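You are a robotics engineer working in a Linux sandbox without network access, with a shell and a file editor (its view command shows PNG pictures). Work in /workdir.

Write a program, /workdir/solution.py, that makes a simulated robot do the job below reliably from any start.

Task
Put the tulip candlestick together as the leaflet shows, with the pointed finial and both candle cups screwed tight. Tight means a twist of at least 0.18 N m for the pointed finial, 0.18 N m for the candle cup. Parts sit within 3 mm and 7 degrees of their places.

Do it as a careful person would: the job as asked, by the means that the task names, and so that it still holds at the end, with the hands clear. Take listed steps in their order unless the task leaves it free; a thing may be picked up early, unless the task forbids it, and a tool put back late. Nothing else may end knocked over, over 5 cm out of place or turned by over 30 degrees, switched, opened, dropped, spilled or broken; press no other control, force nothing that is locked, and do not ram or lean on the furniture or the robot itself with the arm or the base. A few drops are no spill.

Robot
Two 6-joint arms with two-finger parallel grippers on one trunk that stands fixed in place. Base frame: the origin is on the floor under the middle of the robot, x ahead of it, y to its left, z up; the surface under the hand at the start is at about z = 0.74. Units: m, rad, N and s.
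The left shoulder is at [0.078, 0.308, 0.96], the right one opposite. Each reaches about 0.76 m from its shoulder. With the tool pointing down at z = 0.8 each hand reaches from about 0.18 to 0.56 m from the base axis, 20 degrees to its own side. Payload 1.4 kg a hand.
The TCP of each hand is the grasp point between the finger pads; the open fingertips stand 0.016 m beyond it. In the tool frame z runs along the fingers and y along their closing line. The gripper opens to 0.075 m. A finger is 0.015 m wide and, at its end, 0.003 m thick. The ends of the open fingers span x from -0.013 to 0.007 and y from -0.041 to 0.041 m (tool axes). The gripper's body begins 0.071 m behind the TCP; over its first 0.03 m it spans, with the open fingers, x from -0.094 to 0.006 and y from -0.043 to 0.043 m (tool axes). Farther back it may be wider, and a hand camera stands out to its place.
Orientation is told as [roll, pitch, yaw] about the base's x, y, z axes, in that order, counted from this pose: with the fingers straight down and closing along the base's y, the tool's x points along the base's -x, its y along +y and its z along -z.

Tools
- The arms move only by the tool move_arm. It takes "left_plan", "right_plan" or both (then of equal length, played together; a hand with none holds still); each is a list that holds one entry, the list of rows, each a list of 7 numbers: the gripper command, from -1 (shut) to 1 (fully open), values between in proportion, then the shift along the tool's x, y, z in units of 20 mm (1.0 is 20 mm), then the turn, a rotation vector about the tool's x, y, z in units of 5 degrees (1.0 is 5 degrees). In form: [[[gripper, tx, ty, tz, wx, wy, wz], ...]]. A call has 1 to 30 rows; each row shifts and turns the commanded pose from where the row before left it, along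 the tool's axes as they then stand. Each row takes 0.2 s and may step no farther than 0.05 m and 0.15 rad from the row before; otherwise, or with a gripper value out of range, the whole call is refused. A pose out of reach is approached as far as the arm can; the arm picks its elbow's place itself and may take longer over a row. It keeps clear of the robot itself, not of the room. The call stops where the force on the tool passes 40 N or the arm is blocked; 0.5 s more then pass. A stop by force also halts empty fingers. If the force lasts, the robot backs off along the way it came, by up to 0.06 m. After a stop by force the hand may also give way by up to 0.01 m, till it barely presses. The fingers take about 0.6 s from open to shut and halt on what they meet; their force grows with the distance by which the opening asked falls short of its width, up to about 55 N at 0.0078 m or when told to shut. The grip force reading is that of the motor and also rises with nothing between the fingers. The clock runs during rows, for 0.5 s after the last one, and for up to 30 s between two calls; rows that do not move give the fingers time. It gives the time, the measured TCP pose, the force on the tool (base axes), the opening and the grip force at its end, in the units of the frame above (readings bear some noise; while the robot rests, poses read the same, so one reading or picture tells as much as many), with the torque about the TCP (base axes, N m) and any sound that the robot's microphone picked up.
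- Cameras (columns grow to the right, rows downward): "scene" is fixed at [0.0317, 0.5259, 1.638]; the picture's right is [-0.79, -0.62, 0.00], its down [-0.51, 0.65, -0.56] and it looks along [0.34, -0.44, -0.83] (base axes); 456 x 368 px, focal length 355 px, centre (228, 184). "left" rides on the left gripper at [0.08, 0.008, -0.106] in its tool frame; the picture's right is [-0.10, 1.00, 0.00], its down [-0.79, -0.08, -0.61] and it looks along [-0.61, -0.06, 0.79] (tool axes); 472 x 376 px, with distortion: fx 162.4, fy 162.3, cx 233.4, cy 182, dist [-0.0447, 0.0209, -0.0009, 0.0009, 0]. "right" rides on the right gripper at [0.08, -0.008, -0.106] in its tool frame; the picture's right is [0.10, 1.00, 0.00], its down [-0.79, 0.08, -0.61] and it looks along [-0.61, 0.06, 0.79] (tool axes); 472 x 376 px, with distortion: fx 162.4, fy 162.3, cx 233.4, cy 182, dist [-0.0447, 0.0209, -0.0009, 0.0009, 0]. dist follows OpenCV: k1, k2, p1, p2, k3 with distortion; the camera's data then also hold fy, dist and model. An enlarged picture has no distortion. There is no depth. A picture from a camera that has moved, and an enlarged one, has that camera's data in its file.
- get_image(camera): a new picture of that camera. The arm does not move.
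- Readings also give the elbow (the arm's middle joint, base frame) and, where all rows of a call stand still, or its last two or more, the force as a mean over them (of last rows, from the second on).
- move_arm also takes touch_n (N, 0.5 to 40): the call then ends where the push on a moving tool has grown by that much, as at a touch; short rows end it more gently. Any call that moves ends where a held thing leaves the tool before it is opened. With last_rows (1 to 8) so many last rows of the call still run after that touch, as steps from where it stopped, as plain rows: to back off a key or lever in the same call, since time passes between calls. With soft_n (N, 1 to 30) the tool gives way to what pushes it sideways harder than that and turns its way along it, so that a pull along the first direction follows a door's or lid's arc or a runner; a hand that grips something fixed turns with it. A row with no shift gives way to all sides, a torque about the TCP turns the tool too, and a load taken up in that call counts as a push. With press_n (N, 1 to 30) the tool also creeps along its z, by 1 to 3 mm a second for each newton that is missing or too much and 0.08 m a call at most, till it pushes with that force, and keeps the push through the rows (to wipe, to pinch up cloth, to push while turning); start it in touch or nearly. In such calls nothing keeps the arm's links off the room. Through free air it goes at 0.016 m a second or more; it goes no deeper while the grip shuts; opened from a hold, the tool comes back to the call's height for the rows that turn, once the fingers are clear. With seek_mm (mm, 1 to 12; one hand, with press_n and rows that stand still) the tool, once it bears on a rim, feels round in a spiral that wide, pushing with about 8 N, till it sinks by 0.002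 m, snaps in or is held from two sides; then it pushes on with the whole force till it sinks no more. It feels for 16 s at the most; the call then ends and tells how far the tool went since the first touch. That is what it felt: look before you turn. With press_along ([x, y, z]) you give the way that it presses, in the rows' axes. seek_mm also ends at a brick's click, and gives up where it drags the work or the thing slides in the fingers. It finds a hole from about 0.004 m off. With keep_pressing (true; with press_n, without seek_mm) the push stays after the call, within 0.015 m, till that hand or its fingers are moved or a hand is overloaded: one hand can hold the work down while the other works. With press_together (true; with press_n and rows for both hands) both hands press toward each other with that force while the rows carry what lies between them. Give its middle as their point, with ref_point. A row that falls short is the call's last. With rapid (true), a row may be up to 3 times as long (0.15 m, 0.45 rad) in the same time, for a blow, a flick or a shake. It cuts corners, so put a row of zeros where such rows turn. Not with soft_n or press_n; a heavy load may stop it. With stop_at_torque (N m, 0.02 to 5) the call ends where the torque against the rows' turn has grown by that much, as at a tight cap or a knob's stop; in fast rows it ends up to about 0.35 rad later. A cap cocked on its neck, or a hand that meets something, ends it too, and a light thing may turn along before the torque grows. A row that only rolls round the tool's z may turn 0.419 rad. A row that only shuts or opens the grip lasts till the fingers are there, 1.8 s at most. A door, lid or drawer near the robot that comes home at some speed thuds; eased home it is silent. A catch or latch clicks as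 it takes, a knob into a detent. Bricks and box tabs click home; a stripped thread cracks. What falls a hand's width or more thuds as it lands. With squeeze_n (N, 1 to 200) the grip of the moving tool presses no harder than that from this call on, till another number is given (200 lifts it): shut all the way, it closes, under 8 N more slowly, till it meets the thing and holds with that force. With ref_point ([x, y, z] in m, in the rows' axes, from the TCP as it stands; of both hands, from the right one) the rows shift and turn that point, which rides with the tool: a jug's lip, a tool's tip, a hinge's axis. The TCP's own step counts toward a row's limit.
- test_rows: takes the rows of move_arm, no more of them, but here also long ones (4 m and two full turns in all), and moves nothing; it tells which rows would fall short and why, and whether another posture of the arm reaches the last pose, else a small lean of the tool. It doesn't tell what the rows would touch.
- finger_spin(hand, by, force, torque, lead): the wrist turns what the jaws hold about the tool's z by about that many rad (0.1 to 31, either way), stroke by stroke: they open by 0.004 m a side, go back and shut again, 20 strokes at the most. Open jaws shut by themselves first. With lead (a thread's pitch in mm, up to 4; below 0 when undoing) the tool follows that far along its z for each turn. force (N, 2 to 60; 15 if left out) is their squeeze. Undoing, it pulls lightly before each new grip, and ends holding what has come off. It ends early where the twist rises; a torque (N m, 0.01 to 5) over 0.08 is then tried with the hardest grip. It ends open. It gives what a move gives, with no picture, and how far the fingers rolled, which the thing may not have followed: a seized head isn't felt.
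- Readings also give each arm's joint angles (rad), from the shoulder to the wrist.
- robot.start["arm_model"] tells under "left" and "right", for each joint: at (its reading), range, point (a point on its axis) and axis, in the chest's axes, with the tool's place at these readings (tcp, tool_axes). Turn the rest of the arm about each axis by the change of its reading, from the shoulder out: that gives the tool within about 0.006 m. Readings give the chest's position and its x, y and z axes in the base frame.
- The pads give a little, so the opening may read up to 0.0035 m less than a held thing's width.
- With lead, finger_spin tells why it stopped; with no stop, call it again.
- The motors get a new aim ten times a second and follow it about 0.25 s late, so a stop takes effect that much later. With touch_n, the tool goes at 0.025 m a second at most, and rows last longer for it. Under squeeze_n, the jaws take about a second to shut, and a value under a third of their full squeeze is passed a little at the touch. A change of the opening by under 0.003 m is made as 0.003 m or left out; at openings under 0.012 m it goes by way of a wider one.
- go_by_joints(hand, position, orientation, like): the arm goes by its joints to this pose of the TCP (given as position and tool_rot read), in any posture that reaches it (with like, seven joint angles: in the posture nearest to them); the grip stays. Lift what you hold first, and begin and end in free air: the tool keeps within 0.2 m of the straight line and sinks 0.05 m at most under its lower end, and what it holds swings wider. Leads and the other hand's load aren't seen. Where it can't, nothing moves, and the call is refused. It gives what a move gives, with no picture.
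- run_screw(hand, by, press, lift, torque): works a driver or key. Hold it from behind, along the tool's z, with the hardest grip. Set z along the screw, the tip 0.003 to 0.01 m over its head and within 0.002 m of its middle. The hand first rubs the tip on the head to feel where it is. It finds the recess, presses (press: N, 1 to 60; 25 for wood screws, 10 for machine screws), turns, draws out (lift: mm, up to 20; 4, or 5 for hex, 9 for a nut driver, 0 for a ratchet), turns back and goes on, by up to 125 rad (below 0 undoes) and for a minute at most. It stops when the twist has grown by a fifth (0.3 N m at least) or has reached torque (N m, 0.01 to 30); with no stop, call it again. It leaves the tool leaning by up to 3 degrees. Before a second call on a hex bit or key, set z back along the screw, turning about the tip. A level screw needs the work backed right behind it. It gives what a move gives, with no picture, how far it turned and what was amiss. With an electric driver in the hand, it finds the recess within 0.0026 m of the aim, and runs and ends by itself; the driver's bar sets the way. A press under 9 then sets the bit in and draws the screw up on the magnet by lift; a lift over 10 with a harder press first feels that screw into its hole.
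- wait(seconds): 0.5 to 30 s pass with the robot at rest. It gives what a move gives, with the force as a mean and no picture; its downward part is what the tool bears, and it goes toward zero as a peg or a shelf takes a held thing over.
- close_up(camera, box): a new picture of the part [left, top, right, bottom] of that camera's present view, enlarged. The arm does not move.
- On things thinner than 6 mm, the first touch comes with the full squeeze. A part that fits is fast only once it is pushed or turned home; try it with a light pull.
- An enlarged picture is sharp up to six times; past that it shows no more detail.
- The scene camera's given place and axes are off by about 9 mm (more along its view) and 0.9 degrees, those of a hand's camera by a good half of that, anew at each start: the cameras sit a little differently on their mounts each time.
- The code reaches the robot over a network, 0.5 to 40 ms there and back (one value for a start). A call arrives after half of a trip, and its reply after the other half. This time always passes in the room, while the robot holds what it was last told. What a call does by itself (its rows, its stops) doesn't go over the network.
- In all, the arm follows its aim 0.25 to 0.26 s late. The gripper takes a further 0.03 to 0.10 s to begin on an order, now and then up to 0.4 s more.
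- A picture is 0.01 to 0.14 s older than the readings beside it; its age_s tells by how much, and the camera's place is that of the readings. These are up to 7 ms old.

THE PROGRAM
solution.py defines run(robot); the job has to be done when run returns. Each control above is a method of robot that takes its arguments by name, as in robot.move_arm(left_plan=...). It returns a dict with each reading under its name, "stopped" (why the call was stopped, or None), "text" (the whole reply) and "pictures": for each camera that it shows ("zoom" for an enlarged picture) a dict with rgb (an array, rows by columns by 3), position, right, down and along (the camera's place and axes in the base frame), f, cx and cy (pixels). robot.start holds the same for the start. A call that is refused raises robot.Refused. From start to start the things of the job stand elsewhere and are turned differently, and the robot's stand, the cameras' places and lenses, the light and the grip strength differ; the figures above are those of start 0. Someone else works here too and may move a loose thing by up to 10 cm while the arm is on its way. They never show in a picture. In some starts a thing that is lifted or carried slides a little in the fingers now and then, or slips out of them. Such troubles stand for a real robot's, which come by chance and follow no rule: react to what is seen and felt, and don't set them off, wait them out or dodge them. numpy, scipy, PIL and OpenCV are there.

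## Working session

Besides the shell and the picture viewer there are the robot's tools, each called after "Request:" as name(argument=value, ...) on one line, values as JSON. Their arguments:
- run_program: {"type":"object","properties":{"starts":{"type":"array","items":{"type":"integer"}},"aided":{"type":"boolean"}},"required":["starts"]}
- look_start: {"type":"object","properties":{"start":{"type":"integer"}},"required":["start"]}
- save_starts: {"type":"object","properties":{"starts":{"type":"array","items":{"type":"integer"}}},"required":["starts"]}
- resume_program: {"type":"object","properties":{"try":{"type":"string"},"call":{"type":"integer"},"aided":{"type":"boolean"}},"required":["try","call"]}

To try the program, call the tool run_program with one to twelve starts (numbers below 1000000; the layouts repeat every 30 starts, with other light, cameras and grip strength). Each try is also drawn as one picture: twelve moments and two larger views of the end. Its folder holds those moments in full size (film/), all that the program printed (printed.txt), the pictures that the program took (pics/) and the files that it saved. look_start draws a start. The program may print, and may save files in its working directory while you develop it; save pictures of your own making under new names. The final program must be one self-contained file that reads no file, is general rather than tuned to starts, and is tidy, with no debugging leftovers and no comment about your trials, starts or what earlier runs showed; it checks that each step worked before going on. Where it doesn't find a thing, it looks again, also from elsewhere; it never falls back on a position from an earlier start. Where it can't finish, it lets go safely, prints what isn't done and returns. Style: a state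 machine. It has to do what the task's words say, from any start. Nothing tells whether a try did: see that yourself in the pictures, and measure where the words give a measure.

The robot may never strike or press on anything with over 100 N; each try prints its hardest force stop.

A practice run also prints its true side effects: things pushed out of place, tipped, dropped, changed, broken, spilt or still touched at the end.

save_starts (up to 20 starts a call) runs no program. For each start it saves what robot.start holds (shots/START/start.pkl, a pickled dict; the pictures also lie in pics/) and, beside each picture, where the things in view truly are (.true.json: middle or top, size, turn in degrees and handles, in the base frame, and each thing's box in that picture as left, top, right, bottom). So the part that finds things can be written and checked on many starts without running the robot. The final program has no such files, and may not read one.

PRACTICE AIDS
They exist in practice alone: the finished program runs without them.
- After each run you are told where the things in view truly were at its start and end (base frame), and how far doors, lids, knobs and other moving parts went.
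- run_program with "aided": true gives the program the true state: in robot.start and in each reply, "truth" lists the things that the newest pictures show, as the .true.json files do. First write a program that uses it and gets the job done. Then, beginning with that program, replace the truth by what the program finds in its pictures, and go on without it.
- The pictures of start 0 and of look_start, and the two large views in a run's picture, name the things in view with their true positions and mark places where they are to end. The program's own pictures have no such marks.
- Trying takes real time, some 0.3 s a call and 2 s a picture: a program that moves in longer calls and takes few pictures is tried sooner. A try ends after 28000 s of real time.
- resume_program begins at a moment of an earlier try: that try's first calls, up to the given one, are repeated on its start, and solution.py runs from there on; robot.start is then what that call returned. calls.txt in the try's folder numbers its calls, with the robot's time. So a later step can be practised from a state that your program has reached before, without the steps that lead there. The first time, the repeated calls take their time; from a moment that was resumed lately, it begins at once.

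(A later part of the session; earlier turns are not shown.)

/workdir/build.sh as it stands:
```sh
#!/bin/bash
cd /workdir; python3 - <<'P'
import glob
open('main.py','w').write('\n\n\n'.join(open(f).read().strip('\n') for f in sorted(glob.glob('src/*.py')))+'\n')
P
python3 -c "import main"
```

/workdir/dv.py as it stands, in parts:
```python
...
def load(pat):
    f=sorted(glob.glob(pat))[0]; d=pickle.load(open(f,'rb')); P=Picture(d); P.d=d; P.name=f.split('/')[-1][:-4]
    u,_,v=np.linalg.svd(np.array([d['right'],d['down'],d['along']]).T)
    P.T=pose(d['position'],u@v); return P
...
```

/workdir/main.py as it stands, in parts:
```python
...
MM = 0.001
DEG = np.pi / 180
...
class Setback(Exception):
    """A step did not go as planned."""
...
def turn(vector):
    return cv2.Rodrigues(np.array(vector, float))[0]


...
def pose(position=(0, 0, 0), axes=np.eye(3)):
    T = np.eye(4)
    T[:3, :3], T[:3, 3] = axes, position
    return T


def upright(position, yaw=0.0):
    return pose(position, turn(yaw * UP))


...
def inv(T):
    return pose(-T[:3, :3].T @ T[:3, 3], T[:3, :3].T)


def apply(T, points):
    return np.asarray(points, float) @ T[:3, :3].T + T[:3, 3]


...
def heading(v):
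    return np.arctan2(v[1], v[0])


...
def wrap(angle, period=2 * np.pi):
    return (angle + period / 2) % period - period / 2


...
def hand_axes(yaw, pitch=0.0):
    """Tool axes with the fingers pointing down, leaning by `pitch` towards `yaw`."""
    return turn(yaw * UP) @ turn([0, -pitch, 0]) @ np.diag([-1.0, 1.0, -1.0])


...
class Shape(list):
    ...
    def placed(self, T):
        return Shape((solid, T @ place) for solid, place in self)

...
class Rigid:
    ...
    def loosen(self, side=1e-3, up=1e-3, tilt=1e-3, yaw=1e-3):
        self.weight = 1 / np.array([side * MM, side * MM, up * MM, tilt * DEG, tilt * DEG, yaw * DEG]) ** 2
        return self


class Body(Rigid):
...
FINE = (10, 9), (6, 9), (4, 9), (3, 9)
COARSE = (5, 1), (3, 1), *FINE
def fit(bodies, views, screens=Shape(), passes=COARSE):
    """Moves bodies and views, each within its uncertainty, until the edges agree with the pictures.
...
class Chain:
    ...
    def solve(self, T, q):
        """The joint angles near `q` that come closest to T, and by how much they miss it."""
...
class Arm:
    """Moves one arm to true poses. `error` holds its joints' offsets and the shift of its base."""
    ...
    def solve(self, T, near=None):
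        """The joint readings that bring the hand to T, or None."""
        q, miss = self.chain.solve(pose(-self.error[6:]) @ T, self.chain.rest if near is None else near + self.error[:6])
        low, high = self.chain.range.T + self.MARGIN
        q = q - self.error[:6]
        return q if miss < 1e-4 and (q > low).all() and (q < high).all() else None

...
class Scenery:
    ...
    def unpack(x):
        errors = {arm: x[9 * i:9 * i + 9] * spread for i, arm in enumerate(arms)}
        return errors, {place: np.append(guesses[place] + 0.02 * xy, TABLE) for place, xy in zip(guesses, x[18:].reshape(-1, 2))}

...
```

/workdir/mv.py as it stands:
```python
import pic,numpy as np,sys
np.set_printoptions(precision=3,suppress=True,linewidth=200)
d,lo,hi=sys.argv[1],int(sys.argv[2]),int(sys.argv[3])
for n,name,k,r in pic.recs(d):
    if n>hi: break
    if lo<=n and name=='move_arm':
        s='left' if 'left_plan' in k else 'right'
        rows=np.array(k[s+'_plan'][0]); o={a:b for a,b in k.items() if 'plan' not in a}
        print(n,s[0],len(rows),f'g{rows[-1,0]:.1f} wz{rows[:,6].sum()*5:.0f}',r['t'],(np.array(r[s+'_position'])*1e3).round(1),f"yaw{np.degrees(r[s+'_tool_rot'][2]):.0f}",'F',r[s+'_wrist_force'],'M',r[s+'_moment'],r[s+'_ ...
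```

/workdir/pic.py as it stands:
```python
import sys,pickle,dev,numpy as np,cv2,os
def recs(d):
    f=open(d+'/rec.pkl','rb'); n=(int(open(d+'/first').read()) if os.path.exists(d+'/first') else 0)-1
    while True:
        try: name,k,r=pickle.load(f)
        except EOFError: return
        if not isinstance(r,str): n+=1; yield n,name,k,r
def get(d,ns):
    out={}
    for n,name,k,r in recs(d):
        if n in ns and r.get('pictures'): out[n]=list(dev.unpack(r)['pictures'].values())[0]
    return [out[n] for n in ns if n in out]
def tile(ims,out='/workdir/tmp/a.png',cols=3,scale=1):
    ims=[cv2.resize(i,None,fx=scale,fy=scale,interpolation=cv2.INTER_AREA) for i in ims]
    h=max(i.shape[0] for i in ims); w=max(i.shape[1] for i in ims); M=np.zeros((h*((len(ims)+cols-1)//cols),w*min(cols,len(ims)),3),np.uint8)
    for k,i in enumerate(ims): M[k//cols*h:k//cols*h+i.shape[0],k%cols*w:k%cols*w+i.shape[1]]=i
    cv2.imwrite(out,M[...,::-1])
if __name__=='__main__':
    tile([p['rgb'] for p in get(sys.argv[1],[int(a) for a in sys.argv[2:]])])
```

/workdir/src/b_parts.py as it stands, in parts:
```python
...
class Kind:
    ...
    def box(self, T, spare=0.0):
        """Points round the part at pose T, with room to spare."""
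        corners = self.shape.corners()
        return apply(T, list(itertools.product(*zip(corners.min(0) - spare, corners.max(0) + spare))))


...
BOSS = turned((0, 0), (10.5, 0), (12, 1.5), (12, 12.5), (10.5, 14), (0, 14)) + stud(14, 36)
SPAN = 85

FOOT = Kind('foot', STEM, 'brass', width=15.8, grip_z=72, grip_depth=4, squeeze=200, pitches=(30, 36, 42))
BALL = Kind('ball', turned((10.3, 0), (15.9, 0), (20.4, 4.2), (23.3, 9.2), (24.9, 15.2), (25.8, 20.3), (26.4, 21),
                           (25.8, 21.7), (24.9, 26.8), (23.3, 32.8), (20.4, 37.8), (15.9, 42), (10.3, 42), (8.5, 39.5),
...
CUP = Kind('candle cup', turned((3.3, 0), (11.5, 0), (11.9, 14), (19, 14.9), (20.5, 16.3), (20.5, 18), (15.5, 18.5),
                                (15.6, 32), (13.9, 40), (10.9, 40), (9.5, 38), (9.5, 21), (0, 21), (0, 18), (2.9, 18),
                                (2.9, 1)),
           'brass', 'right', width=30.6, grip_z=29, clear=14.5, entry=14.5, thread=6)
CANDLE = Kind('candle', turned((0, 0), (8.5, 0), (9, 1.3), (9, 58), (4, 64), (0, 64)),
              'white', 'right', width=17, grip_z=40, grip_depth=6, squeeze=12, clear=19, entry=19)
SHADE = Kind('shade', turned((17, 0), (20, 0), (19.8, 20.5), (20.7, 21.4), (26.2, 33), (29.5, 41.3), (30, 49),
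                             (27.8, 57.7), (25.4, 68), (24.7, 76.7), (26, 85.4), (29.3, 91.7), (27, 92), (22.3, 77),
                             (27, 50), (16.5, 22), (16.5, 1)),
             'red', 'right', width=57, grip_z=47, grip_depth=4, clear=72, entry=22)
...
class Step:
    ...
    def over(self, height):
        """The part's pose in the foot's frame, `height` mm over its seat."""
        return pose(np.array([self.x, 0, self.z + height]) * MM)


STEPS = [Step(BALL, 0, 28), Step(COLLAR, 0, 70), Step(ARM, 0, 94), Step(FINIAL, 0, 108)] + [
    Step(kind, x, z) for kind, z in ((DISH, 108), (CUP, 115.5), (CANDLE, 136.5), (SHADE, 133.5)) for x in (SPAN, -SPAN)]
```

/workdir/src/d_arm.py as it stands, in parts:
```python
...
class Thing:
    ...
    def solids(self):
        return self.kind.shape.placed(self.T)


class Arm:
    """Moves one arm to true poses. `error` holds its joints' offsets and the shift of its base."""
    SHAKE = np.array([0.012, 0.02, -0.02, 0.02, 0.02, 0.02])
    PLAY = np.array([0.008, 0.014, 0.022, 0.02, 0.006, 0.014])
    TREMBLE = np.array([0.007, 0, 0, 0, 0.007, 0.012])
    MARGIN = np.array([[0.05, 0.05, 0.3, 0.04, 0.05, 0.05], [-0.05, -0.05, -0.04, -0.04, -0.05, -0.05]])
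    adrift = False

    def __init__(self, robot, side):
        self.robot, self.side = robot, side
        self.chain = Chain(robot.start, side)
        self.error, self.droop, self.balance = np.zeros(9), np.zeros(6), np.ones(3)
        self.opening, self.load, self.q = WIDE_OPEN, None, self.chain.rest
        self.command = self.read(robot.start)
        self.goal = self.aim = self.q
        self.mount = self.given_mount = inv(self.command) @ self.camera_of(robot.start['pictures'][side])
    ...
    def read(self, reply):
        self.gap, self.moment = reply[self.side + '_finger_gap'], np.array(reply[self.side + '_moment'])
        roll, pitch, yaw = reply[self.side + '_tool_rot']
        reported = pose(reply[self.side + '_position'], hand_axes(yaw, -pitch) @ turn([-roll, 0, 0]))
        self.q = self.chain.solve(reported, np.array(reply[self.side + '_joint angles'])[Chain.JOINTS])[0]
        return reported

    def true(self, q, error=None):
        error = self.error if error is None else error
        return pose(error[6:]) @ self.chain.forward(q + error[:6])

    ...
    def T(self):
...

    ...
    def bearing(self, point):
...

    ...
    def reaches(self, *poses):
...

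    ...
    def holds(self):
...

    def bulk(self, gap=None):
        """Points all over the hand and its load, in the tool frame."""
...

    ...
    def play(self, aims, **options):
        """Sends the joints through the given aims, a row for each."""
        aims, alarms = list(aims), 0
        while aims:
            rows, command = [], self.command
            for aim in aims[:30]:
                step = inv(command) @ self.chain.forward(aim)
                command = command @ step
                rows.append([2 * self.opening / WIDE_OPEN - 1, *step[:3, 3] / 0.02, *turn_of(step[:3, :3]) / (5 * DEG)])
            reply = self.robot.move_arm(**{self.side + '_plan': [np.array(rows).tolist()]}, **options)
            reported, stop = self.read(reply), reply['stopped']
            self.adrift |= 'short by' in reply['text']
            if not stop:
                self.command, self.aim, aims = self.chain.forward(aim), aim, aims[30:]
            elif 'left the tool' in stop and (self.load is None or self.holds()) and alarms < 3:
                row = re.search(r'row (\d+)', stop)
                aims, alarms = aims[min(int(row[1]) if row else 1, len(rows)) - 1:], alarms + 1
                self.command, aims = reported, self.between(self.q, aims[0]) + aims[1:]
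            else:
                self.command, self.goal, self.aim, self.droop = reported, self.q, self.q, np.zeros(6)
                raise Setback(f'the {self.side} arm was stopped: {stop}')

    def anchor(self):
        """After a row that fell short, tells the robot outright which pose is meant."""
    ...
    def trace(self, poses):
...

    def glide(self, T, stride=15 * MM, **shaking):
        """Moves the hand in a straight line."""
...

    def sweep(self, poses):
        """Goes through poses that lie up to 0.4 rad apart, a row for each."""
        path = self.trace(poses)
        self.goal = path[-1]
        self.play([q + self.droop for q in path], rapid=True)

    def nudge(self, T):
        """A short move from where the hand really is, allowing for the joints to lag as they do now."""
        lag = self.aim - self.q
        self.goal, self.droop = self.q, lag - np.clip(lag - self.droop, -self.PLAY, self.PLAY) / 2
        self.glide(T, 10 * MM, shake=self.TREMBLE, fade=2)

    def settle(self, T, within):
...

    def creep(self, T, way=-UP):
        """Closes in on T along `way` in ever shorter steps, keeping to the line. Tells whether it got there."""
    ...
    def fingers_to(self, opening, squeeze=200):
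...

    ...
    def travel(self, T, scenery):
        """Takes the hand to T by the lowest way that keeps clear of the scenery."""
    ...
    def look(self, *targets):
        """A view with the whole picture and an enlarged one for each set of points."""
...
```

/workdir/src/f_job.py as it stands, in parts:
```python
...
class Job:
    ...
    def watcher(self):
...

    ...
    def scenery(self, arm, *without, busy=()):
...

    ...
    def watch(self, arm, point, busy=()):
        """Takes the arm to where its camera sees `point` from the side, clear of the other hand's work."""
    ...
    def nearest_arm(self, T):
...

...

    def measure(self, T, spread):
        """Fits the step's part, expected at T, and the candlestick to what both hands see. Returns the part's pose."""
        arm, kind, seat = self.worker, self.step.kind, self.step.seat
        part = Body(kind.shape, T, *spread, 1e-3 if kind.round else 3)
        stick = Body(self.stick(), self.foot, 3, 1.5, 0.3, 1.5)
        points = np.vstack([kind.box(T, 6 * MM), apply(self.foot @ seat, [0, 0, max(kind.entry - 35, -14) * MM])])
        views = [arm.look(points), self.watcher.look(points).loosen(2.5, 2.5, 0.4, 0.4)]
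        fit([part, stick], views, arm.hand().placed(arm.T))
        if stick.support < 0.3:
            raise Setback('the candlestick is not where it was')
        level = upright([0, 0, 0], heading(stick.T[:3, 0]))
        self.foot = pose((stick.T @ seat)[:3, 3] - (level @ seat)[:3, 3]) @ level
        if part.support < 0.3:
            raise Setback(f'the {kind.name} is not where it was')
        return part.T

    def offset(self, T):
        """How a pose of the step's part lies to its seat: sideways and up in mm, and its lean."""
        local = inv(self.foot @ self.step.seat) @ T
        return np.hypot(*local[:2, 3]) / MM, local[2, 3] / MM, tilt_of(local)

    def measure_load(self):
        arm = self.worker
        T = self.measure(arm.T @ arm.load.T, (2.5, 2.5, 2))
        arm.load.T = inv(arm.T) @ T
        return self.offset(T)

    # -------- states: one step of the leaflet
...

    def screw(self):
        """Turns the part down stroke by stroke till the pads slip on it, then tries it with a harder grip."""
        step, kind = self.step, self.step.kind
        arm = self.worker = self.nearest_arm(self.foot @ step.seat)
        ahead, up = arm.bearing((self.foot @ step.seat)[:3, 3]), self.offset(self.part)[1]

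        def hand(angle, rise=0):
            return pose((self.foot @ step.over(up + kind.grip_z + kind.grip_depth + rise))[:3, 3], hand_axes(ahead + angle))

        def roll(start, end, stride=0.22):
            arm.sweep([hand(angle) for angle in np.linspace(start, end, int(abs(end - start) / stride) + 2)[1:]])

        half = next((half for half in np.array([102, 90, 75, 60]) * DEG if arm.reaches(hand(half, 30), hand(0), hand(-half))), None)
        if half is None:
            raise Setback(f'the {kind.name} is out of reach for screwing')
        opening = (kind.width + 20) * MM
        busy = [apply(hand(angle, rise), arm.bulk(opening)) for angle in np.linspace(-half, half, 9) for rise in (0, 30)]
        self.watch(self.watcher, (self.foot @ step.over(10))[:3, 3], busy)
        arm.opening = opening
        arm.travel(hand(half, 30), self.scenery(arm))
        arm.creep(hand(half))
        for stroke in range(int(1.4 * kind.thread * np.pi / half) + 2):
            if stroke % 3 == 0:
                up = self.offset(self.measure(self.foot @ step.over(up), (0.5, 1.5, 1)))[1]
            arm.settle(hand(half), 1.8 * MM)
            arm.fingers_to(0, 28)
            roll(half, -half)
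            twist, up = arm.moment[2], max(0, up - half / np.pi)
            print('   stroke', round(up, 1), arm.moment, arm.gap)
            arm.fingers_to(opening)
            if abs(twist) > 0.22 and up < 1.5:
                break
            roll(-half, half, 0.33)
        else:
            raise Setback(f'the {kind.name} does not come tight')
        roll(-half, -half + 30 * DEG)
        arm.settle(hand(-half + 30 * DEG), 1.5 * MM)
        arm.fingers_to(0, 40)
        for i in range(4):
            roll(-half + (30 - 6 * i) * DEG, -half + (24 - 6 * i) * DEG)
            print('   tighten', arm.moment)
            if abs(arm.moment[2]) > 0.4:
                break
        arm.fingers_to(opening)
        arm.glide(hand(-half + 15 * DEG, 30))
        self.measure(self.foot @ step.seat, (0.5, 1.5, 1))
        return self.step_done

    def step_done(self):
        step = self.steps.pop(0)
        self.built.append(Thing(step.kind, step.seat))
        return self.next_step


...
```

View /workdir/tmp/a.png

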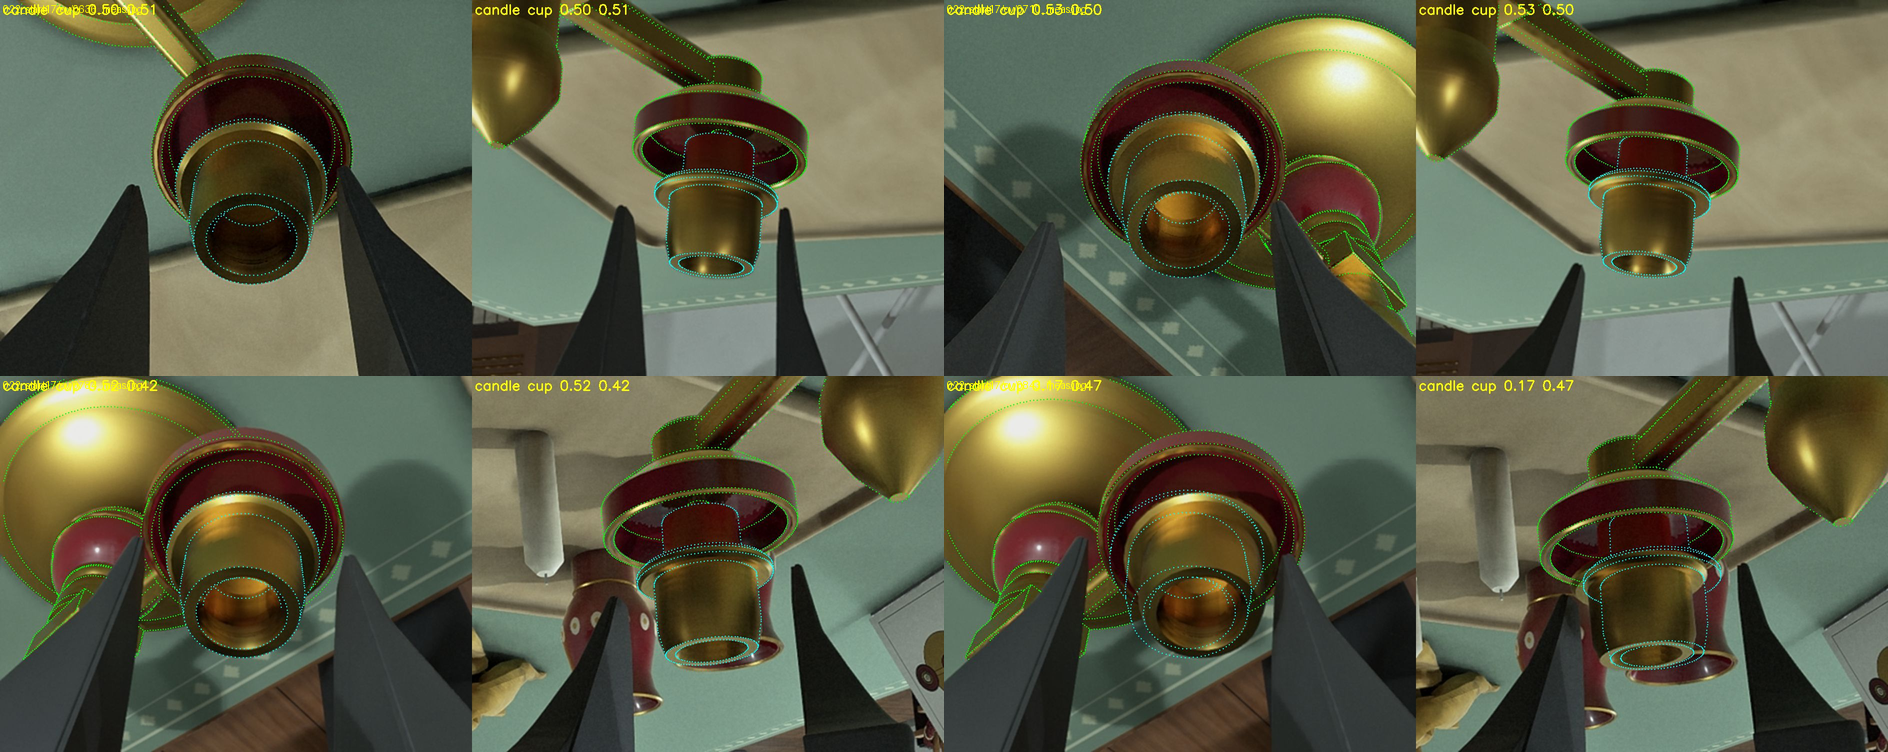

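```bash
cd /workdir; python3 - <<'P'
s=open('src/d_arm.py').read()
s=s.replace('''        """Sends the joints through the given aims, a row for each."""''','''        """Sends the joints through the given aims, a row for each. Tells whether it got through them all."""''')
s=s.replace('''            else:
                self.command, self.goal, self.aim, self.droop = reported, self.q, self.q, np.zeros(6)
                raise Setback(f'the {self.side} arm was stopped: {stop}')
''','''            else:
                self.command, self.goal, self.aim = reported, self.q, self.q
                if 'stop_at_torque' in options:
                    return False
                self.droop = np.zeros(6)
                raise Setback(f'the {self.side} arm was stopped: {stop}')
        return True
''')
s=s.replace('''elif 'left the tool' in stop and (self.load is None or self.holds()) and alarms < 3:''','''elif 'left the tool' in stop and (self.holds() or 'squeeze_n' in options) and alarms < 3:''')
s=s.replace('''    def sweep(self, poses):''','''    def sweep(self, poses, **options):''').replace("        self.play([q + self.droop for q in path], rapid=True)","        return self.play([q + self.droop for q in path], rapid=True, **options)")
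s=s.replace('''        lag = self.aim - self.q
        self.goal, self.droop = self.q, lag - np.clip(lag - self.droop, -self.PLAY, self.PLAY) / 2
        self.glide(T, 10 * MM, shake=self.TREMBLE, fade=2)
''','''        lag, before = self.aim - self.q, self.q
        onward = self.came * (self.trace([T])[0] - self.q) > 1e-5
        self.goal, self.droop = self.q, lag - ~onward * np.clip(lag - self.droop, -self.PLAY, self.PLAY) / 2
        self.glide(T, 10 * MM, shake=self.TREMBLE, fade=2)
''').replace("lag, before = self.aim - self.q, self.q","lag = self.aim - self.q")
s=s.replace("    adrift = False\n","    adrift, came = False, np.zeros(6)\n")
s=s.replace('''            reply = self.robot.move_arm(**{self.side + '_plan': [np.array(rows).tolist()]}, **options)
            reported, stop = self.read(reply), reply['stopped']
''','''            reply = self.robot.move_arm(**{self.side + '_plan': [np.array(rows).tolist()]}, **options)
            before, reported, stop = self.q, self.read(reply), reply['stopped']
            self.came = self.q - before
''')
open('src/d_arm.py','w').write(s)

s=open('src/f_job.py').read()
old=s[s.index("    def screw(self):"):s.index("    def step_done(")]
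new='''    def screw(self):
        """Turns the part down stroke by stroke till it resists, then feels whether it bears the twist asked."""
        step, kind = self.step, self.step.kind
        arm = self.worker = self.nearest_arm(self.foot @ step.seat)
        ahead, up = arm.bearing((self.foot @ step.seat)[:3, 3]), self.offset(self.part)[1]
        opening = (kind.width + 20) * MM

        def hand(angle, rise=0):
            return pose((self.foot @ step.over(up + kind.grip_z + kind.grip_depth + rise))[:3, 3], hand_axes(ahead + angle))

        def roll(end, stride, **options):
            start = wrap(heading(arm.true(arm.goal)[:3, 1]) - np.pi / 2 - ahead)
            return arm.sweep(map(hand, np.linspace(start, end, int(abs(end - start) / stride) + 2)[1:]), **options)

        def grip(angle, squeeze):
            roll(angle, 0.33)
            arm.settle(hand(angle), 1.8 * MM)
            arm.fingers_to(0, squeeze)
            if abs(arm.gap - kind.width * MM) > 4 * MM:
                raise Setback(f'the fingers did not close on the {kind.name}')

        def bears_twist():
            grip(0, 34)
            for angle in np.arange(1, 9) * -2.5 * DEG:
                roll(angle, 1)
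                print('   tighten', arm.moment[2])
                if arm.moment[2] > TIGHT:
                    return True
            return False

        half = next((half for half in np.array([102, 90, 75, 60]) * DEG if arm.reaches(hand(half, 30), hand(0), hand(-half))), None)
        if half is None:
            raise Setback(f'the {kind.name} is out of reach for screwing')
        busy = [apply(hand(angle, rise), arm.bulk(opening)) for angle in np.linspace(-half, half, 9) for rise in (0, 30)]
        self.watch(self.watcher, (self.foot @ step.over(10))[:3, 3], busy)
        arm.opening = opening
        arm.travel(hand(half, 30), self.scenery(arm))
        arm.creep(hand(half))
        for stroke in range(int(1.4 * kind.thread * np.pi / half) + 4):
            if stroke % 3 == 0:
                up = self.measure_seated(up)[1]
            grip(half, 28)
            free = roll(-half, 0.22 if up > 1.7 else 0.14, stop_at_torque=0.2)
            print('   stroke', round(up, 1), free, arm.moment[2], arm.gap)
            arm.fingers_to(opening)
            up = max(0, up - free * THREAD_PITCH * half / np.pi) if free else self.measure_seated(up)[1]
            if not free and up < 1.5:
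                tight = bears_twist()
                roll(0, 1)
                arm.fingers_to(opening)
                if tight:
                    break
        else:
            raise Setback(f'the {kind.name} does not come tight')
        arm.glide(hand(0, 30))
        return self.step_done

'''
s=s.replace(old,new)
old=s[s.index("    def measure(self, T, spread):"):s.index("    def offset(")]
new='''    def measure(self, T, spread, held=False):
        """Fits the step's part, expected at T, and the candlestick to what both hands see. Returns the part's pose."""
        arm, kind, seat = self.worker, self.step.kind, self.step.seat
        part = Body(kind.shape, T, *spread, 1e-3 if kind.round else 3)
        stick = Body(self.stick(), self.foot, 3, 1.5, 0.3, 1.5)
        points = np.vstack([kind.box(T, 6 * MM), apply(self.foot @ seat, [0, 0, max(kind.entry - 35, -14) * MM])])
        views = [arm.look(points), self.watcher.look(points).loosen(2.5, 2.5, 0.4, 0.4)]
        hand = arm.hand().placed(arm.T)
        if not held:
            fit([stick], views, hand + part.solids())
            part.T = stick.T @ inv(self.foot) @ T
        fit([part, stick], views, hand, COARSE if held else FINE)
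        if stick.support < 0.3:
            raise Setback('the candlestick is not where it was')
        level = upright([0, 0, 0], heading(stick.T[:3, 0]))
        self.foot = pose((stick.T @ seat)[:3, 3] - (level @ seat)[:3, 3]) @ level
        if part.support < 0.3:
            raise Setback(f'the {kind.name} is not where it was')
        return part.T

'''
s=s.replace(old,new)
s=s.replace('''        T = self.measure(arm.T @ arm.load.T, (2.5, 2.5, 2))
        arm.load.T = inv(arm.T) @ T
        return self.offset(T)
''','''        T = self.measure(arm.T @ arm.load.T, (2.5, 2.5, 2), held=True)
        arm.load.T = inv(arm.T) @ T
        return self.offset(T)

    def measure_seated(self, up):
        return self.offset(self.measure(self.foot @ self.step.over(up), (0.7, 1.5, 1)))
''')
open('src/f_job.py','w').write(s)
s=open('src/b_parts.py').read()
s=s.replace("SPAN = 85\n","SPAN = 85\nTHREAD_PITCH = 1.0\nTIGHT = 0.33    # N m as read, which leaves the twist asked when the wrist's friction is taken off\n")
s=s.replace("clear=14.5, entry=14.5, thread=6)","clear=14, entry=14, thread=4.5)").replace("(CUP, 115.5), (CANDLE, 136.5), (SHADE, 133.5)","(CUP, 116), (CANDLE, 137), (SHADE, 134)")
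open('src/b_parts.py','w').write(s)
P
./build.sh
```

```text
(no output)
```

Request:
resume_program(try="020_start17", call=583, aided=true)

```text
start 17: the program ran to its end; ended at 575 s after 18 calls; force stops 0; side effects: laleh cup1 is still touched; picture: runs/023_start17/film.png
truly, at the start (base frame, m): candlestick foot middle [0.487, 0.001, 0.8], turned -74.0 degrees; red glass ball middle [0.358, 0.424, 0.767], turned -103.0 degrees; brass collar middle [0.34, 0.347, 0.758], turned -103.0 degrees; candlestick arm middle [0.43, 0.226, 0.764], turned -13.0 degrees; drip dish middle [0.543, 0.381, 0.754], turned -103.0 degrees; short candle middle [0.393, -0.252, 0.778], turned -92.0 degrees; tulip shade middle [0.498, -0.256, 0.792], turned -92.0 degrees; drip dish middle [0.553, 0.293, 0.754], turned -103.0 degrees; short candle middle [0.389, -0.364, 0.778], turned -92.0 degrees; tulip shade middle [0.494, -0.368, 0.792], turned -92.0 degrees; pointed finial middle [0.423, 0.328, 0.768], turned -103.0 degrees; candle cup middle [0.303, -0.249, 0.766], turned -92.0 degrees; candle cup middle [0.299, -0.361, 0.766], turned -92.0 degrees; right candlestick tray middle [0.411, -0.309, 0.747], turned -92.0 degrees; left candlestick tray middle [0.45, 0.312, 0.747], turned -103.0 degrees
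truly, at the end (base frame, m): candlestick foot middle [0.349, -0.002, 0.8], turned -81.0 degrees; red glass ball middle [0.35, -0.002, 0.789], turned -175.0 degrees; brass collar middle [0.35, -0.002, 0.822], turned -159.0 degrees; candlestick arm middle [0.35, -0.002, 0.852], turned -83.0 degrees; drip dish middle [0.361, -0.087, 0.856], turned -165.0 degrees; short candle middle [0.393, -0.252, 0.778], turned -92.0 degrees; tulip shade middle [0.498, -0.256, 0.792], turned -92.0 degrees; drip dish middle [0.338, 0.082, 0.856], turned -142.0 degrees; short candle middle [0.389, -0.364, 0.778], turned -92.0 degrees; tulip shade middle [0.494, -0.368, 0.792], turned -92.0 degrees; pointed finial middle [0.349, -0.002, 0.87], turned -172.0 degrees; candle cup middle [0.303, -0.249, 0.766], turned -92.0 degrees; candle cup middle [0.299, -0.361, 0.766], turned -93.0 degrees; right candlestick tray middle [0.411, -0.309, 0.747], turned -92.0 degrees; yellow t-shirt middle [0.451, -0.609, 0.773], its own corners (two of the hem, then the upper outer ends) [[0.387, -0.604, 0.741], [0.425, -0.614, 0.741], [0.476, -0.702, 0.741], [0.401, -0.53, 0.741]], the middle of its top edge [0.548, -0.625, 0.741], 22% lying open; left candlestick tray middle [0.45, 0.312, 0.747], turned -103.0 degrees
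Setback in fetch: the fingers did not close on the candle cup
[601 575s] END real 29
```

```bash
cd /workdir; cut -c1-190 runs/023_start17/log.txt;  python3 mv.py runs/023_start17 596 606
```

```text
[583 0s] == fetch candle cup real 0
[586 561s]   exam candle cup [ 301.4 -360.5  744.2] sup 0.72 score 0.77 n 455 err[ 2.6  0.6 -1.8]
[591 567s]    creep True -1.2 0.7 -0.7 | -3.9 1.4 -1.4 | -1.5 1.4 -1.0 | -1.8 0.5 -0.2
[593 567s]   exam candle cup [ 301.3 -360.8  744.7] sup 0.67 score 0.72 n 443 err[ 2.3  0.3 -1.3]
[596 570s]    creep True 0.7 -0.2 0.8 | -1.9 0.2 -1.3 | 2.9 -0.8 -0.3
[598 570s]   exam candle cup [ 300.9 -360.5  744.8] sup 0.70 score 0.75 n 437 err[ 1.8  0.6 -1.2]
[600 573s]    settle r [ 0.8 -0.5 -0.6] 0.1
Setback in fetch: the fingers did not close on the candle cup
[601 575s] END real 29
596 r 3 g0.5 wz-0 570.5 [ 302.6 -359.2  778.9] yaw-17 F [0.5, -0.4, -0.3] M [0.03, 0.0, 0.01] 0.057 0.0 {}  
599 r 3 g0.5 wz-0 571.8 [ 302.  -359.3  778.5] yaw-17 F [0.7, -0.2, -0.6] M [-0.01, 0.01, 0.02] 0.057 0.1 {}  
600 r 3 g0.5 wz-0 572.9 [ 300.1 -358.6  778.8] yaw-17 F [0.2, -0.1, -0.9] M [-0.01, 0.02, -0.01] 0.057 0.1 {}  
601 r 1 g-1.0 wz0 574.6 [ 299.6 -358.4  778.6] yaw-17 F [1.1, 1.2, 0.1] M [-0.01, 0.01, 0.01] 0.0395 20.1 {'squeeze_n': 20}  
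```

```bash
cd /workdir; sed -i "s/width=30.6, grip_z=29, clear/width=30.2, grip_z=31, grip_depth=9, clear/" src/b_parts.py; sed -i "s/step.over(up + kind.grip_z + kind.grip_depth + rise)/step.over(up + kind.grip_z + kind.grip_depth - 2 + rise)/" src/f_job.py; ./build.sh
```

```text
(no output)
```

Request:
resume_program(try="020_start17", call=583, aided=true)

```text
start 17: the program ran to its end; ended at 768 s after 196 calls; force stops 0; side effects: laleh cup0 is still touched; picture: runs/024_start17/film.png
truly, at the start (base frame, m): candlestick foot middle [0.487, 0.001, 0.8], turned -74.0 degrees; red glass ball middle [0.358, 0.424, 0.767], turned -103.0 degrees; brass collar middle [0.34, 0.347, 0.758], turned -103.0 degrees; candlestick arm middle [0.43, 0.226, 0.764], turned -13.0 degrees; drip dish middle [0.543, 0.381, 0.754], turned -103.0 degrees; short candle middle [0.393, -0.252, 0.778], turned -92.0 degrees; tulip shade middle [0.498, -0.256, 0.792], turned -92.0 degrees; drip dish middle [0.553, 0.293, 0.754], turned -103.0 degrees; short candle middle [0.389, -0.364, 0.778], turned -92.0 degrees; tulip shade middle [0.494, -0.368, 0.792], turned -92.0 degrees; pointed finial middle [0.423, 0.328, 0.768], turned -103.0 degrees; candle cup middle [0.303, -0.249, 0.766], turned -92.0 degrees; candle cup middle [0.299, -0.361, 0.766], turned -92.0 degrees; right candlestick tray middle [0.411, -0.309, 0.747], turned -92.0 degrees; left candlestick tray middle [0.45, 0.312, 0.747], turned -103.0 degrees
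truly, at the end (base frame, m): candlestick foot middle [0.349, -0.002, 0.8], turned -81.0 degrees; red glass ball middle [0.35, -0.002, 0.789], turned -175.0 degrees; brass collar middle [0.35, -0.002, 0.822], turned -159.0 degrees; candlestick arm middle [0.35, -0.002, 0.852], turned -83.0 degrees; drip dish middle [0.36, -0.087, 0.856], turned -165.0 degrees; short candle middle [0.393, -0.252, 0.778], turned -92.0 degrees; tulip shade middle [0.498, -0.256, 0.792], turned -92.0 degrees; drip dish middle [0.339, 0.082, 0.856], turned -142.0 degrees; short candle middle [0.389, -0.364, 0.778], turned -92.0 degrees; tulip shade middle [0.494, -0.368, 0.792], turned -92.0 degrees; pointed finial middle [0.349, -0.002, 0.87], turned -172.0 degrees; candle cup middle [0.36, -0.086, 0.88], turned -68.0 degrees; candle cup middle [0.339, 0.082, 0.876], turned -27.0 degrees; right candlestick tray middle [0.411, -0.309, 0.747], turned -92.0 degrees; left candlestick tray middle [0.45, 0.312, 0.747], turned -103.0 degrees; candlestick leaflet middle [0.799, -0.172, 0.873], turned -76.0 degrees
Setback in screw: the fingers did not close on the candle cup
[779 768s] END real 467
```

```bash
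cd /workdir; cat $(ls -d runs/* | tail -1)/log.txt | grep -v -e settle -e "== step_done" -e "== next" | cut -c1-170
```

```text
[583 0s] == fetch candle cup real 0
[586 561s]   exam candle cup [ 301.3 -360.8  744.2] sup 0.72 score 0.77 n 455 err[ 2.4  0.4 -1.8]
[592 568s]    creep True -0.5 0.6 -1.2 | -0.0 -0.2 -0.2 | 0.7 -0.2 1.0 | 0.6 -0.1 0.2 | -0.1 0.0 -0.5
[594 568s]   exam candle cup [ 301.1 -360.5  744.7] sup 0.67 score 0.72 n 443 err[ 2.1  0.6 -1.3]
[596 570s]    creep True -2.8 0.6 -2.2 | 0.5 -0.1 0.5
[598 570s]   exam candle cup [ 301.2 -360.1  744.9] sup 0.68 score 0.73 n 440 err[ 2.2  1.  -1.1]
[599 573s] took candle cup gap 29.7 miss [-1.2 -0.7  0.7] pitch 12 load [1.3 0.2 8.3]
[600 574s] == place candle cup real 25
[601 577s] watch left [-174.4  197.   106.2] q [ 23. -49. 147.  34.  70. -14.]
[606 581s]   meas [-1.2  1.1 37. ] lean0.6 sup 0.53/0.46 dp [ 0.   0.1 -0.8] w [-1.4 -0.2  0.7] true[-2.6  0.6 37. ] tilt1 foot[349.  -2.]y-81.0
[609 585s]    creep True -0.9 -1.1 -2.4 | 1.3 1.5 -2.3 | -0.8 -0.6 -4.3
[613 585s]   meas [-2.5 -0.7 13.9] lean1.7 sup 0.51/0.47 dp [-0.7 -0.5  0.1] w [-0.9 -1.1  1.4] true[-3.6 -0.4 14. ] tilt2 foot[349.  -2.]y-81.0
[619 591s]    creep True -1.1 -0.2 -3.2 | -0.4 0.4 -0.5 | 0.3 0.8 1.2 | -1.0 -1.8 -1.7
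[623 591s]   meas [-2.  -1.5 17.3] lean0.5 sup 0.52/0.46 dp [-0.3  0.1  0.1] w [-0.7 -1.3  1.4] true[-3.6 -1.4 17. ] tilt1 foot[349.  -2.]y-81.0
[630 599s]    creep True 3.0 2.7 9.9 | -1.1 -1.1 -1.6 | 0.8 -0.1 -0.6 | 0.8 -0.5 -2.7 | 0.3 -0.2 -0.8
[634 599s]   meas [ 1.3 -1.4 18.4] lean0.9 sup 0.52/0.45 dp [-0.4 -0.2 -0.2] w [-1.9 -0.6  1. ] true[-0.6 -1.4 19. ] tilt1 foot[349.  -2.]y-81.0
[635 601s]    creep True 1.2 0.0 -3.9
[636 602s]    creep True 1.3 -0.3 -1.9
[641 603s]   meas [0.8 0.6 3.9] lean0.3 sup 0.51/0.47 dp [-0.3  0.2 -0.2] w [-2.5 -0.4  0.9] true[-0.6 -0.4  4. ] tilt0 foot[349.  -2.]y-81.0
[643 606s] == check candle cup real 100
[647 606s]   meas [0.8 0.7 3.9] lean0.2 sup 0.50/0.46 dp [ 1.8  0.6 -0.4] w [-1.4 -0.3  1.2] true[-0.6 -0.4  4. ] tilt0 foot[349.  -2.]y-81.0
[647 606s] == screw candle cup real 102
[648 610s] watch right [-184.7 -253.3  127.8] q [ 54. -26. 134.  25.  90.   3.]
[654 620s]    creep True -0.1 -0.3 -0.0 | 3.8 -2.2 3.8 | 0.6 -0.3 -0.9 | -1.4 1.2 -1.5 | -0.5 -1.4 -0.6
[658 620s]   meas [0.5 0.6 4. ] lean0.2 sup 0.53/0.51 dp [-1.9  2.1 -1. ] w [-2.8 -1.5 -0.9] true[-0.6 -0.4  4. ] tilt0 foot[349.  -2.]y-81.0
   stroke 4.0 True 0.03 0.0304
   stroke 3.4 True 0.08 0.0297
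   stroke 2.8 True 0.05 0.0301
[679 652s]   meas [0.7 0.7 2.2] lean0.2 sup 0.52/0.49 dp [1.7 0.2 0.1] w [-1.8 -1.6 -1. ] true[-0.6 -0.4  2. ] tilt0 foot[349.  -2.]y-81.0
   stroke 2.2 True 0.04 0.0304
   stroke 1.7 True 0.04 0.0297
   stroke 1.1 True 0.08 0.0297
[695 685s]   meas [0.6 0.7 0.5] lean0.3 sup 0.53/0.49 dp [ 1.   0.5 -0. ] w [-1.8 -1.8 -0.8] true[-0.6 -0.4  1. ] tilt0 foot[349.  -2.]y-81.0
   stroke 0.5 True 0.04 0.0304
[702 704s] TEXT stopped in row 7 (left hand): the torque grew by the amount asked; the commanded pose is now the measured one
   stroke 0 False -0.11 0.0297
[707 704s]   meas [ 0.6  0.6 -0. ] lean0.3 sup 0.49/0.49 dp [-0.2  1.9 -0.1] w [-2.9 -0.4 -0.7] true[-0.6 -0.4 -0. ] tilt0 foot[349.  -2.]y-81.0
   tighten 0.09
   tighten 0.25
   tighten 0.36
[717 715s] == fetch candle cup real 358
[720 718s]   exam candle cup [ 304.  -248.3  744.4] sup 0.70 score 0.75 n 453 err[ 1.1  0.7 -1.6]
[725 723s]    creep True -0.8 -0.0 0.1 | -0.9 0.1 -0.9 | -1.6 0.1 -0.6 | 1.6 0.4 0.4
[727 723s]   exam candle cup [ 303.7 -248.4  744.8] sup 0.69 score 0.74 n 444 err[ 0.7  0.5 -1.2]
[730 727s]    creep True 2.7 0.6 2.5 | -0.4 -0.5 -0.7 | -1.0 -0.7 -0.1
[732 727s]   exam candle cup [ 303.8 -248.7  744.8] sup 0.69 score 0.74 n 439 err[ 0.8  0.3 -1.2]
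[733 729s] took candle cup gap 29.7 miss [ 0.8 -0.   0.2] pitch 12 load [-0.8 -0.1  8.8]
[734 731s] == place candle cup real 384
[735 733s] watch left [-158.3  204.6  105.3] q [ 55. -13. 131.  12.  92.   5.]
[740 736s]   meas [-3.6  0.1 34.9] lean0.7 sup 0.53/0.46 dp [-0.6 -0.7  0.3] w [-1.3 -1.3 -1.7] true[-4.4  1.4 36. ] tilt0 foot[349.  -2.]y-81.0
[743 740s]    creep True 0.9 0.4 0.3 | -0.3 -0.6 -1.5 | -0.4 0.0 -1.7
[747 740s]   meas [-1.1  0.8 18.7] lean0.2 sup 0.53/0.45 dp [-0.2 -0.1 -0.1] w [-1.  -2.1 -1.7] true[-1.4  1.4 19. ] tilt0 foot[349.  -2.]y-81.0
[749 743s]    creep True 0.5 1.0 1.4 | 0.3 -0.0 0.6
[751 745s]    creep True -0.9 -0.5 -0.1 | 0.1 -1.0 -0.2
[756 746s]   meas [-0.3  0.4  4. ] lean0.5 sup 0.53/0.44 dp [ 0.   0.6 -0.3] w [ 0.2 -2.7 -2.7] true[-0.4  0.4  4. ] tilt0 foot[349.  -2.]y-81.0
[758 749s] == check candle cup real 433
[762 749s]   meas [-0.5  0.5  4.2] lean0.6 sup 0.56/0.45 dp [-0.6  1.7 -0.1] w [ 0.2 -1.4 -2.6] true[-0.4  0.4  4. ] tilt0 foot[349.  -2.]y-81.0
[762 749s] == screw candle cup real 436
[763 751s] watch left [-174.1  223.1  117.1] q [ 55. -19. 134.  14.  92.   5.]
[769 761s]    creep True 1.1 1.5 2.8 | -0.1 1.1 -1.2 | -0.6 0.7 0.0 | -0.3 1.2 -0.0 | -0.5 -0.4 -1.1
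[773 761s]   meas [ 1.1 -0.9  3.1] lean0.5 sup 0.49/0.43 dp [-2.2 -0.3 -1. ] w [-3.3 -0.7 -2.5] true[-0.4  0.4  4. ] tilt0 foot[349.  -2.]y-81.0
Setback in screw: the fingers did not close on the candle cup
[779 768s] END real 467
```

```bash
cd /workdir; python3 mv.py runs/024_start17 774 780; cat > fr.py <<'P'
import pic,dev,pickle,numpy as np,os,sys
from main import *
def track(d,base=None,state=None):
    it=pic.recs(d); start=next(it)[3]
    if base: start=next(pic.recs(base))[3]
    class R: pass
    R.start=dev.unpack(dict(start)); arms={s:Arm(R,s) for s in('left','right')}
    if state:
        j=dev.U(open(state,'rb')).load()
        for a in j.arms: arms[a.side].command=a.command; arms[a.side].aim=a.aim; arms[a.side].q=a.q
    out={s:[] for s in arms}
    for n,name,k,r in it:
        if name=='move_arm':
            s='left' if 'left_plan' in k else 'right'; a=arms[s]; aims=[a.aim]; q0=a.q
            for row in k[s+'_plan'][0]:
                a.command=a.command@pose(np.array(row[1:4])*0.02,turn(np.array(row[4:])*5*DEG)); a.aim=a.chain.solve(a.command,a.aim)[0]; aims.append(a.aim)
            rep=a.read(r); out[s].append(dict(n=n,aims=np.array(aims),q0=q0,q=a.q,stop=r['stopped'],gap=a.gap,grip=k[s+'_plan'][0][-1][0],opt=[x for x in k if 'plan' not in x],short='short by' in r['text']))
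            if r['stopped']: a.command=rep; a.aim=a.q
    return out,arms
if __name__=='__main__':
    D=[track('runs/020_start17')[0],track('runs/018_start0')[0],track('runs/020_start8')[0]]+[track(f'runs/{x}_start17','runs/020_start17','runs/020_start17/st/0583_fetch.pkl')[0] for x in('022','024')]
    pickle.dump(D,open('tmp/fr.pkl','wb'))
    np.set_printoptions(precision=0,suppress=True,linewidth=200)
    for m in D[-1]['right']:
        if 586<=m['n']<=640 or 735<m['n']<756: print(m['n'],len(m['aims'])-1,'daim',(m['aims'][-1]-m['aims'][0])*1e3,'dq',(m['q']-m['q0'])*1e3,'lag',(m['aims'][-1]-m['q'])*1e3)
P
python3 fr.py
```

```text
774 r 1 g0.3 wz0 762.5 [358.8 -95.2 892. ] yaw134 F [1.1, 0.1, 0.1] M [0.02, -0.04, 0.03] 0.0518 0.0 {'rapid': True}  
775 r 3 g0.3 wz0 763.6 [358.3 -94.1 891.9] yaw133 F [1.2, -0.5, 1.1] M [0.02, -0.01, 0.01] 0.0518 0.1 {}  
776 r 3 g0.3 wz-0 764.7 [358.6 -94.1 891.9] yaw134 F [0.3, 0.6, -0.4] M [-0.02, 0.0, -0.01] 0.0518 0.1 {}  
777 r 3 g0.3 wz-0 765.8 [358.5 -94.  892. ] yaw134 F [0.7, 0.6, -0.2] M [0.03, 0.0, 0.0] 0.0518 0.0 {}  
778 r 3 g0.3 wz-0 766.9 [358.1 -93.2 892.2] yaw134 F [-0.4, -0.3, -0.8] M [0.03, -0.02, 0.0] 0.0518 0.1 {}  
779 r 1 g-1.0 wz0 768.2 [359.1 -92.6 892.3] yaw134 F [-0.2, -0.7, -0.2] M [0.03, 0.01, 0.04] 0.0399 25.2 {'squeeze_n': 28}  
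587 2 daim [  -2.   91.   43. -134.    0.    0.] dq [  -1.   96.   41. -136.   -0.   -2.] lag [-5. 15.  4. -6. -9. -6.]
588 3 daim [ -3.  31.   7. -26.  -6.  -6.] dq [ -1.  38.   6. -25.  -8. -10.] lag [-6.  8.  6. -7. -8. -3.]
589 3 daim [ -2.  14.   5. -25.  -2.   2.] dq [ -6.  17.   3. -24.  -5.   1.] lag [-2.  6.  7. -8. -5. -2.]
590 3 daim [  1.  10.   3. -16.   1.   1.] dq [  2.   7.   2. -14.   1.  -1.] lag [ -2.  10.   8. -10.  -5.  -0.]
591 3 daim [  0.  12.   2. -11.   1.   2.] dq [  0.  11.   3. -14.   0.   2.] lag [-2. 11.  7. -7. -4. -1.]
592 3 daim [ 0.  5.  0. -2.  1.  1.] dq [-0.  4.  4. -9. -0. -0.] lag [-2. 12.  3. -0. -4.  0.]
595 3 daim [  1.  15.   1. -12.   1.   1.] dq [ 1. 24. -1. -5.  2.  3.] lag [-2.  3.  5. -7. -4. -2.]
596 3 daim [  0.  10.   1. -24.  -0.  -1.] dq [ -0.   7.   2. -26.  -2.  -2.] lag [-1.  5.  4. -6. -3.  0.]
599 1 daim [0. 0. 0. 0. 0. 0.] dq [-1.  5. -0. -6.  0.  1.] lag [-0.  0.  5.  0. -3. -1.]
600 4 daim [   2. -128.  -61.  189.    0.    1.] dq [   0. -117.  -46.  183.   -1.    2.] lag [  1. -11. -11.   6.  -2.  -2.]
602 17 daim [ 1174.   773. -1642.   867.    -3.    -2.] dq [ 1174.   748. -1629.   862.    -9.   -10.] lag [  0.  14. -24.  11.   4.   6.]
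607 3 daim [ -4. -17.  58. -42.  -8. -25.] dq [ -1.  -3.  43. -28.  -0. -16.] lag [-2. -0. -9. -3. -5. -3.]
608 3 daim [ -1. -12.  35. -35.  -4.  -7.] dq [ -0.  -1.  25. -36.  -1.  -8.] lag [ -3. -11.   1.  -2.  -7.  -2.]
609 3 daim [ -1. -14.  36. -21.  -3.   0.] dq [ -2.  -1.  30. -15.  -7.  -2.] lag [ -2. -24.   8.  -9.  -3.  -0.]
614 2 daim [  0.  12. -82.  70.   0.   0.] dq [ -0.   1. -55.  52.  -0.  -0.] lag [ -2. -13. -19.   8.  -3.  -0.]
615 1 daim [ -3.  -4. -11.  10.  -2.   1.] dq [ -1.   3. -35.  27.  -0.  -1.] lag [ -4. -20.   5.  -9.  -4.   1.]
616 3 daim [ -1. -14.  57. -49.   0.   2.] dq [ -1. -10.  57. -49.  -2.   1.] lag [ -4. -23.   5.  -9.  -2.   2.]
617 3 daim [ -1. -12.  35. -32.   1.   1.] dq [ -1. -13.  37. -35.   1.   4.] lag [ -4. -23.   2.  -6.  -2.  -1.]
618 3 daim [ -0.  -1.  14. -12.   1.  -1.] dq [ -0.  -2.  11. -12.  -0.  -0.] lag [ -4. -22.   5.  -6.  -2.  -1.]
619 3 daim [-0.  0.  3.  0.  1. -0.] dq [-2. -6. 21. -7. -2. -1.] lag [ -2. -16. -13.   1.   1.  -1.]
624 2 daim [  0.  11. -80.  69.   0.   0.] dq [  1.   0. -61.  52.   0.   1.] lag [ -3.  -5. -32.  18.   1.  -1.]
625 1 daim [ -1.  11. -36.  28.   1.  -1.] dq [  0.   1. -34.  26.   0.   0.] lag [ -4.   5. -35.  21.   2.  -2.]
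626 3 daim [  0.  20.  -3. -13.   2.  -1.] dq [ -2.  22. -45.  16.   1.  -4.] lag [-1.  3.  8. -8.  3.  1.]
627 3 daim [ 1. -0. 27. -6.  1.  1.] dq [  3.  -2.  46. -16.   5.   5.] lag [ -4.   5. -11.   2.  -0.  -3.]
628 3 daim [ -0.  -5.  28. -30.  -1.  -2.] dq [ -2.  -0.  22. -27.  -1.  -4.] lag [-2.  1. -6. -1. -1. -1.]
629 3 daim [  1.  -5.  25. -19.  -1.   0.] dq [ -0.   0.  22. -18.   1.   1.] lag [-1. -4. -3. -2. -2. -1.]
630 3 daim [  1.  -6.  21. -17.  -1.   0.] dq [  1.  -3.  12. -10.  -0.  -1.] lag [-2. -7.  6. -9. -3. -0.]
635 3 daim [  3. -10.  29. -25.  -2.   1.] dq [  1.  -2.  32. -31.  -3.   2.] lag [ -0. -15.   4.  -3.  -2.  -1.]
636 3 daim [  1.  -8.  21. -15.   1.   0.] dq [ -1.  -2.  16. -14.  -0.  -1.] lag [  1. -22.   8.  -3.  -1.  -0.]
637 4 daim [  0.  -2.  36. -35.   0.   0.] dq [  1. -17.  48. -42.  -2.  -1.] lag [ 0. -6. -3.  3.  1.  1.]
736 9 daim [ 421.  263. -818.  559.   12.   -4.] dq [ 416.  235. -805.  550.   -2.   -7.] lag [  4.   3. -19.  15.   6.   8.]
741 3 daim [ -9.   5.  28. -39.  -8. -27.] dq [ -4.  14.   5. -21.   0. -23.] lag [-0. -6.  4. -4. -3.  4.]
742 3 daim [ -2.  -2.  25. -24.  -5.  -4.] dq [ -1.  -0.  22. -20.  -3.  -6.] lag [-2. -7.  6. -8. -4.  6.]
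743 3 daim [ -1.   1.  16. -21.  -5.   1.] dq [ -0.   0.  19. -24.  -4.  -2.] lag [-3. -7.  3. -5. -5.  9.]
748 3 daim [ -4.   4.   9. -13.  -0.   3.] dq [ -4.   1.   5. -12.  -2.   5.] lag [-3. -4.  7. -6. -3.  7.]
749 3 daim [-0.  1.  5. -3.  1.  0.] dq [-4.  1.  4. -3. -5. -5.] lag [ 0. -4.  8. -7.  3. 12.]
750 3 daim [  1.   3.   8. -10.   4.   3.] dq [ 1.  2. 10. -8.  3.  6.] lag [ 0. -3.  6. -8.  4.  9.]
751 3 daim [  1.   3.   5. -11.   4.  -0.] dq [ -0.   1.  10. -15.   5.  -0.] lag [ 1. -1.  1. -5.  2.  9.]
752 4 daim [  0.   8.  23. -31.   0.  -0.] dq [  0.   9.  16. -25.   3.   4.] lag [  1.  -1.   8. -12.  -0.   5.]
```

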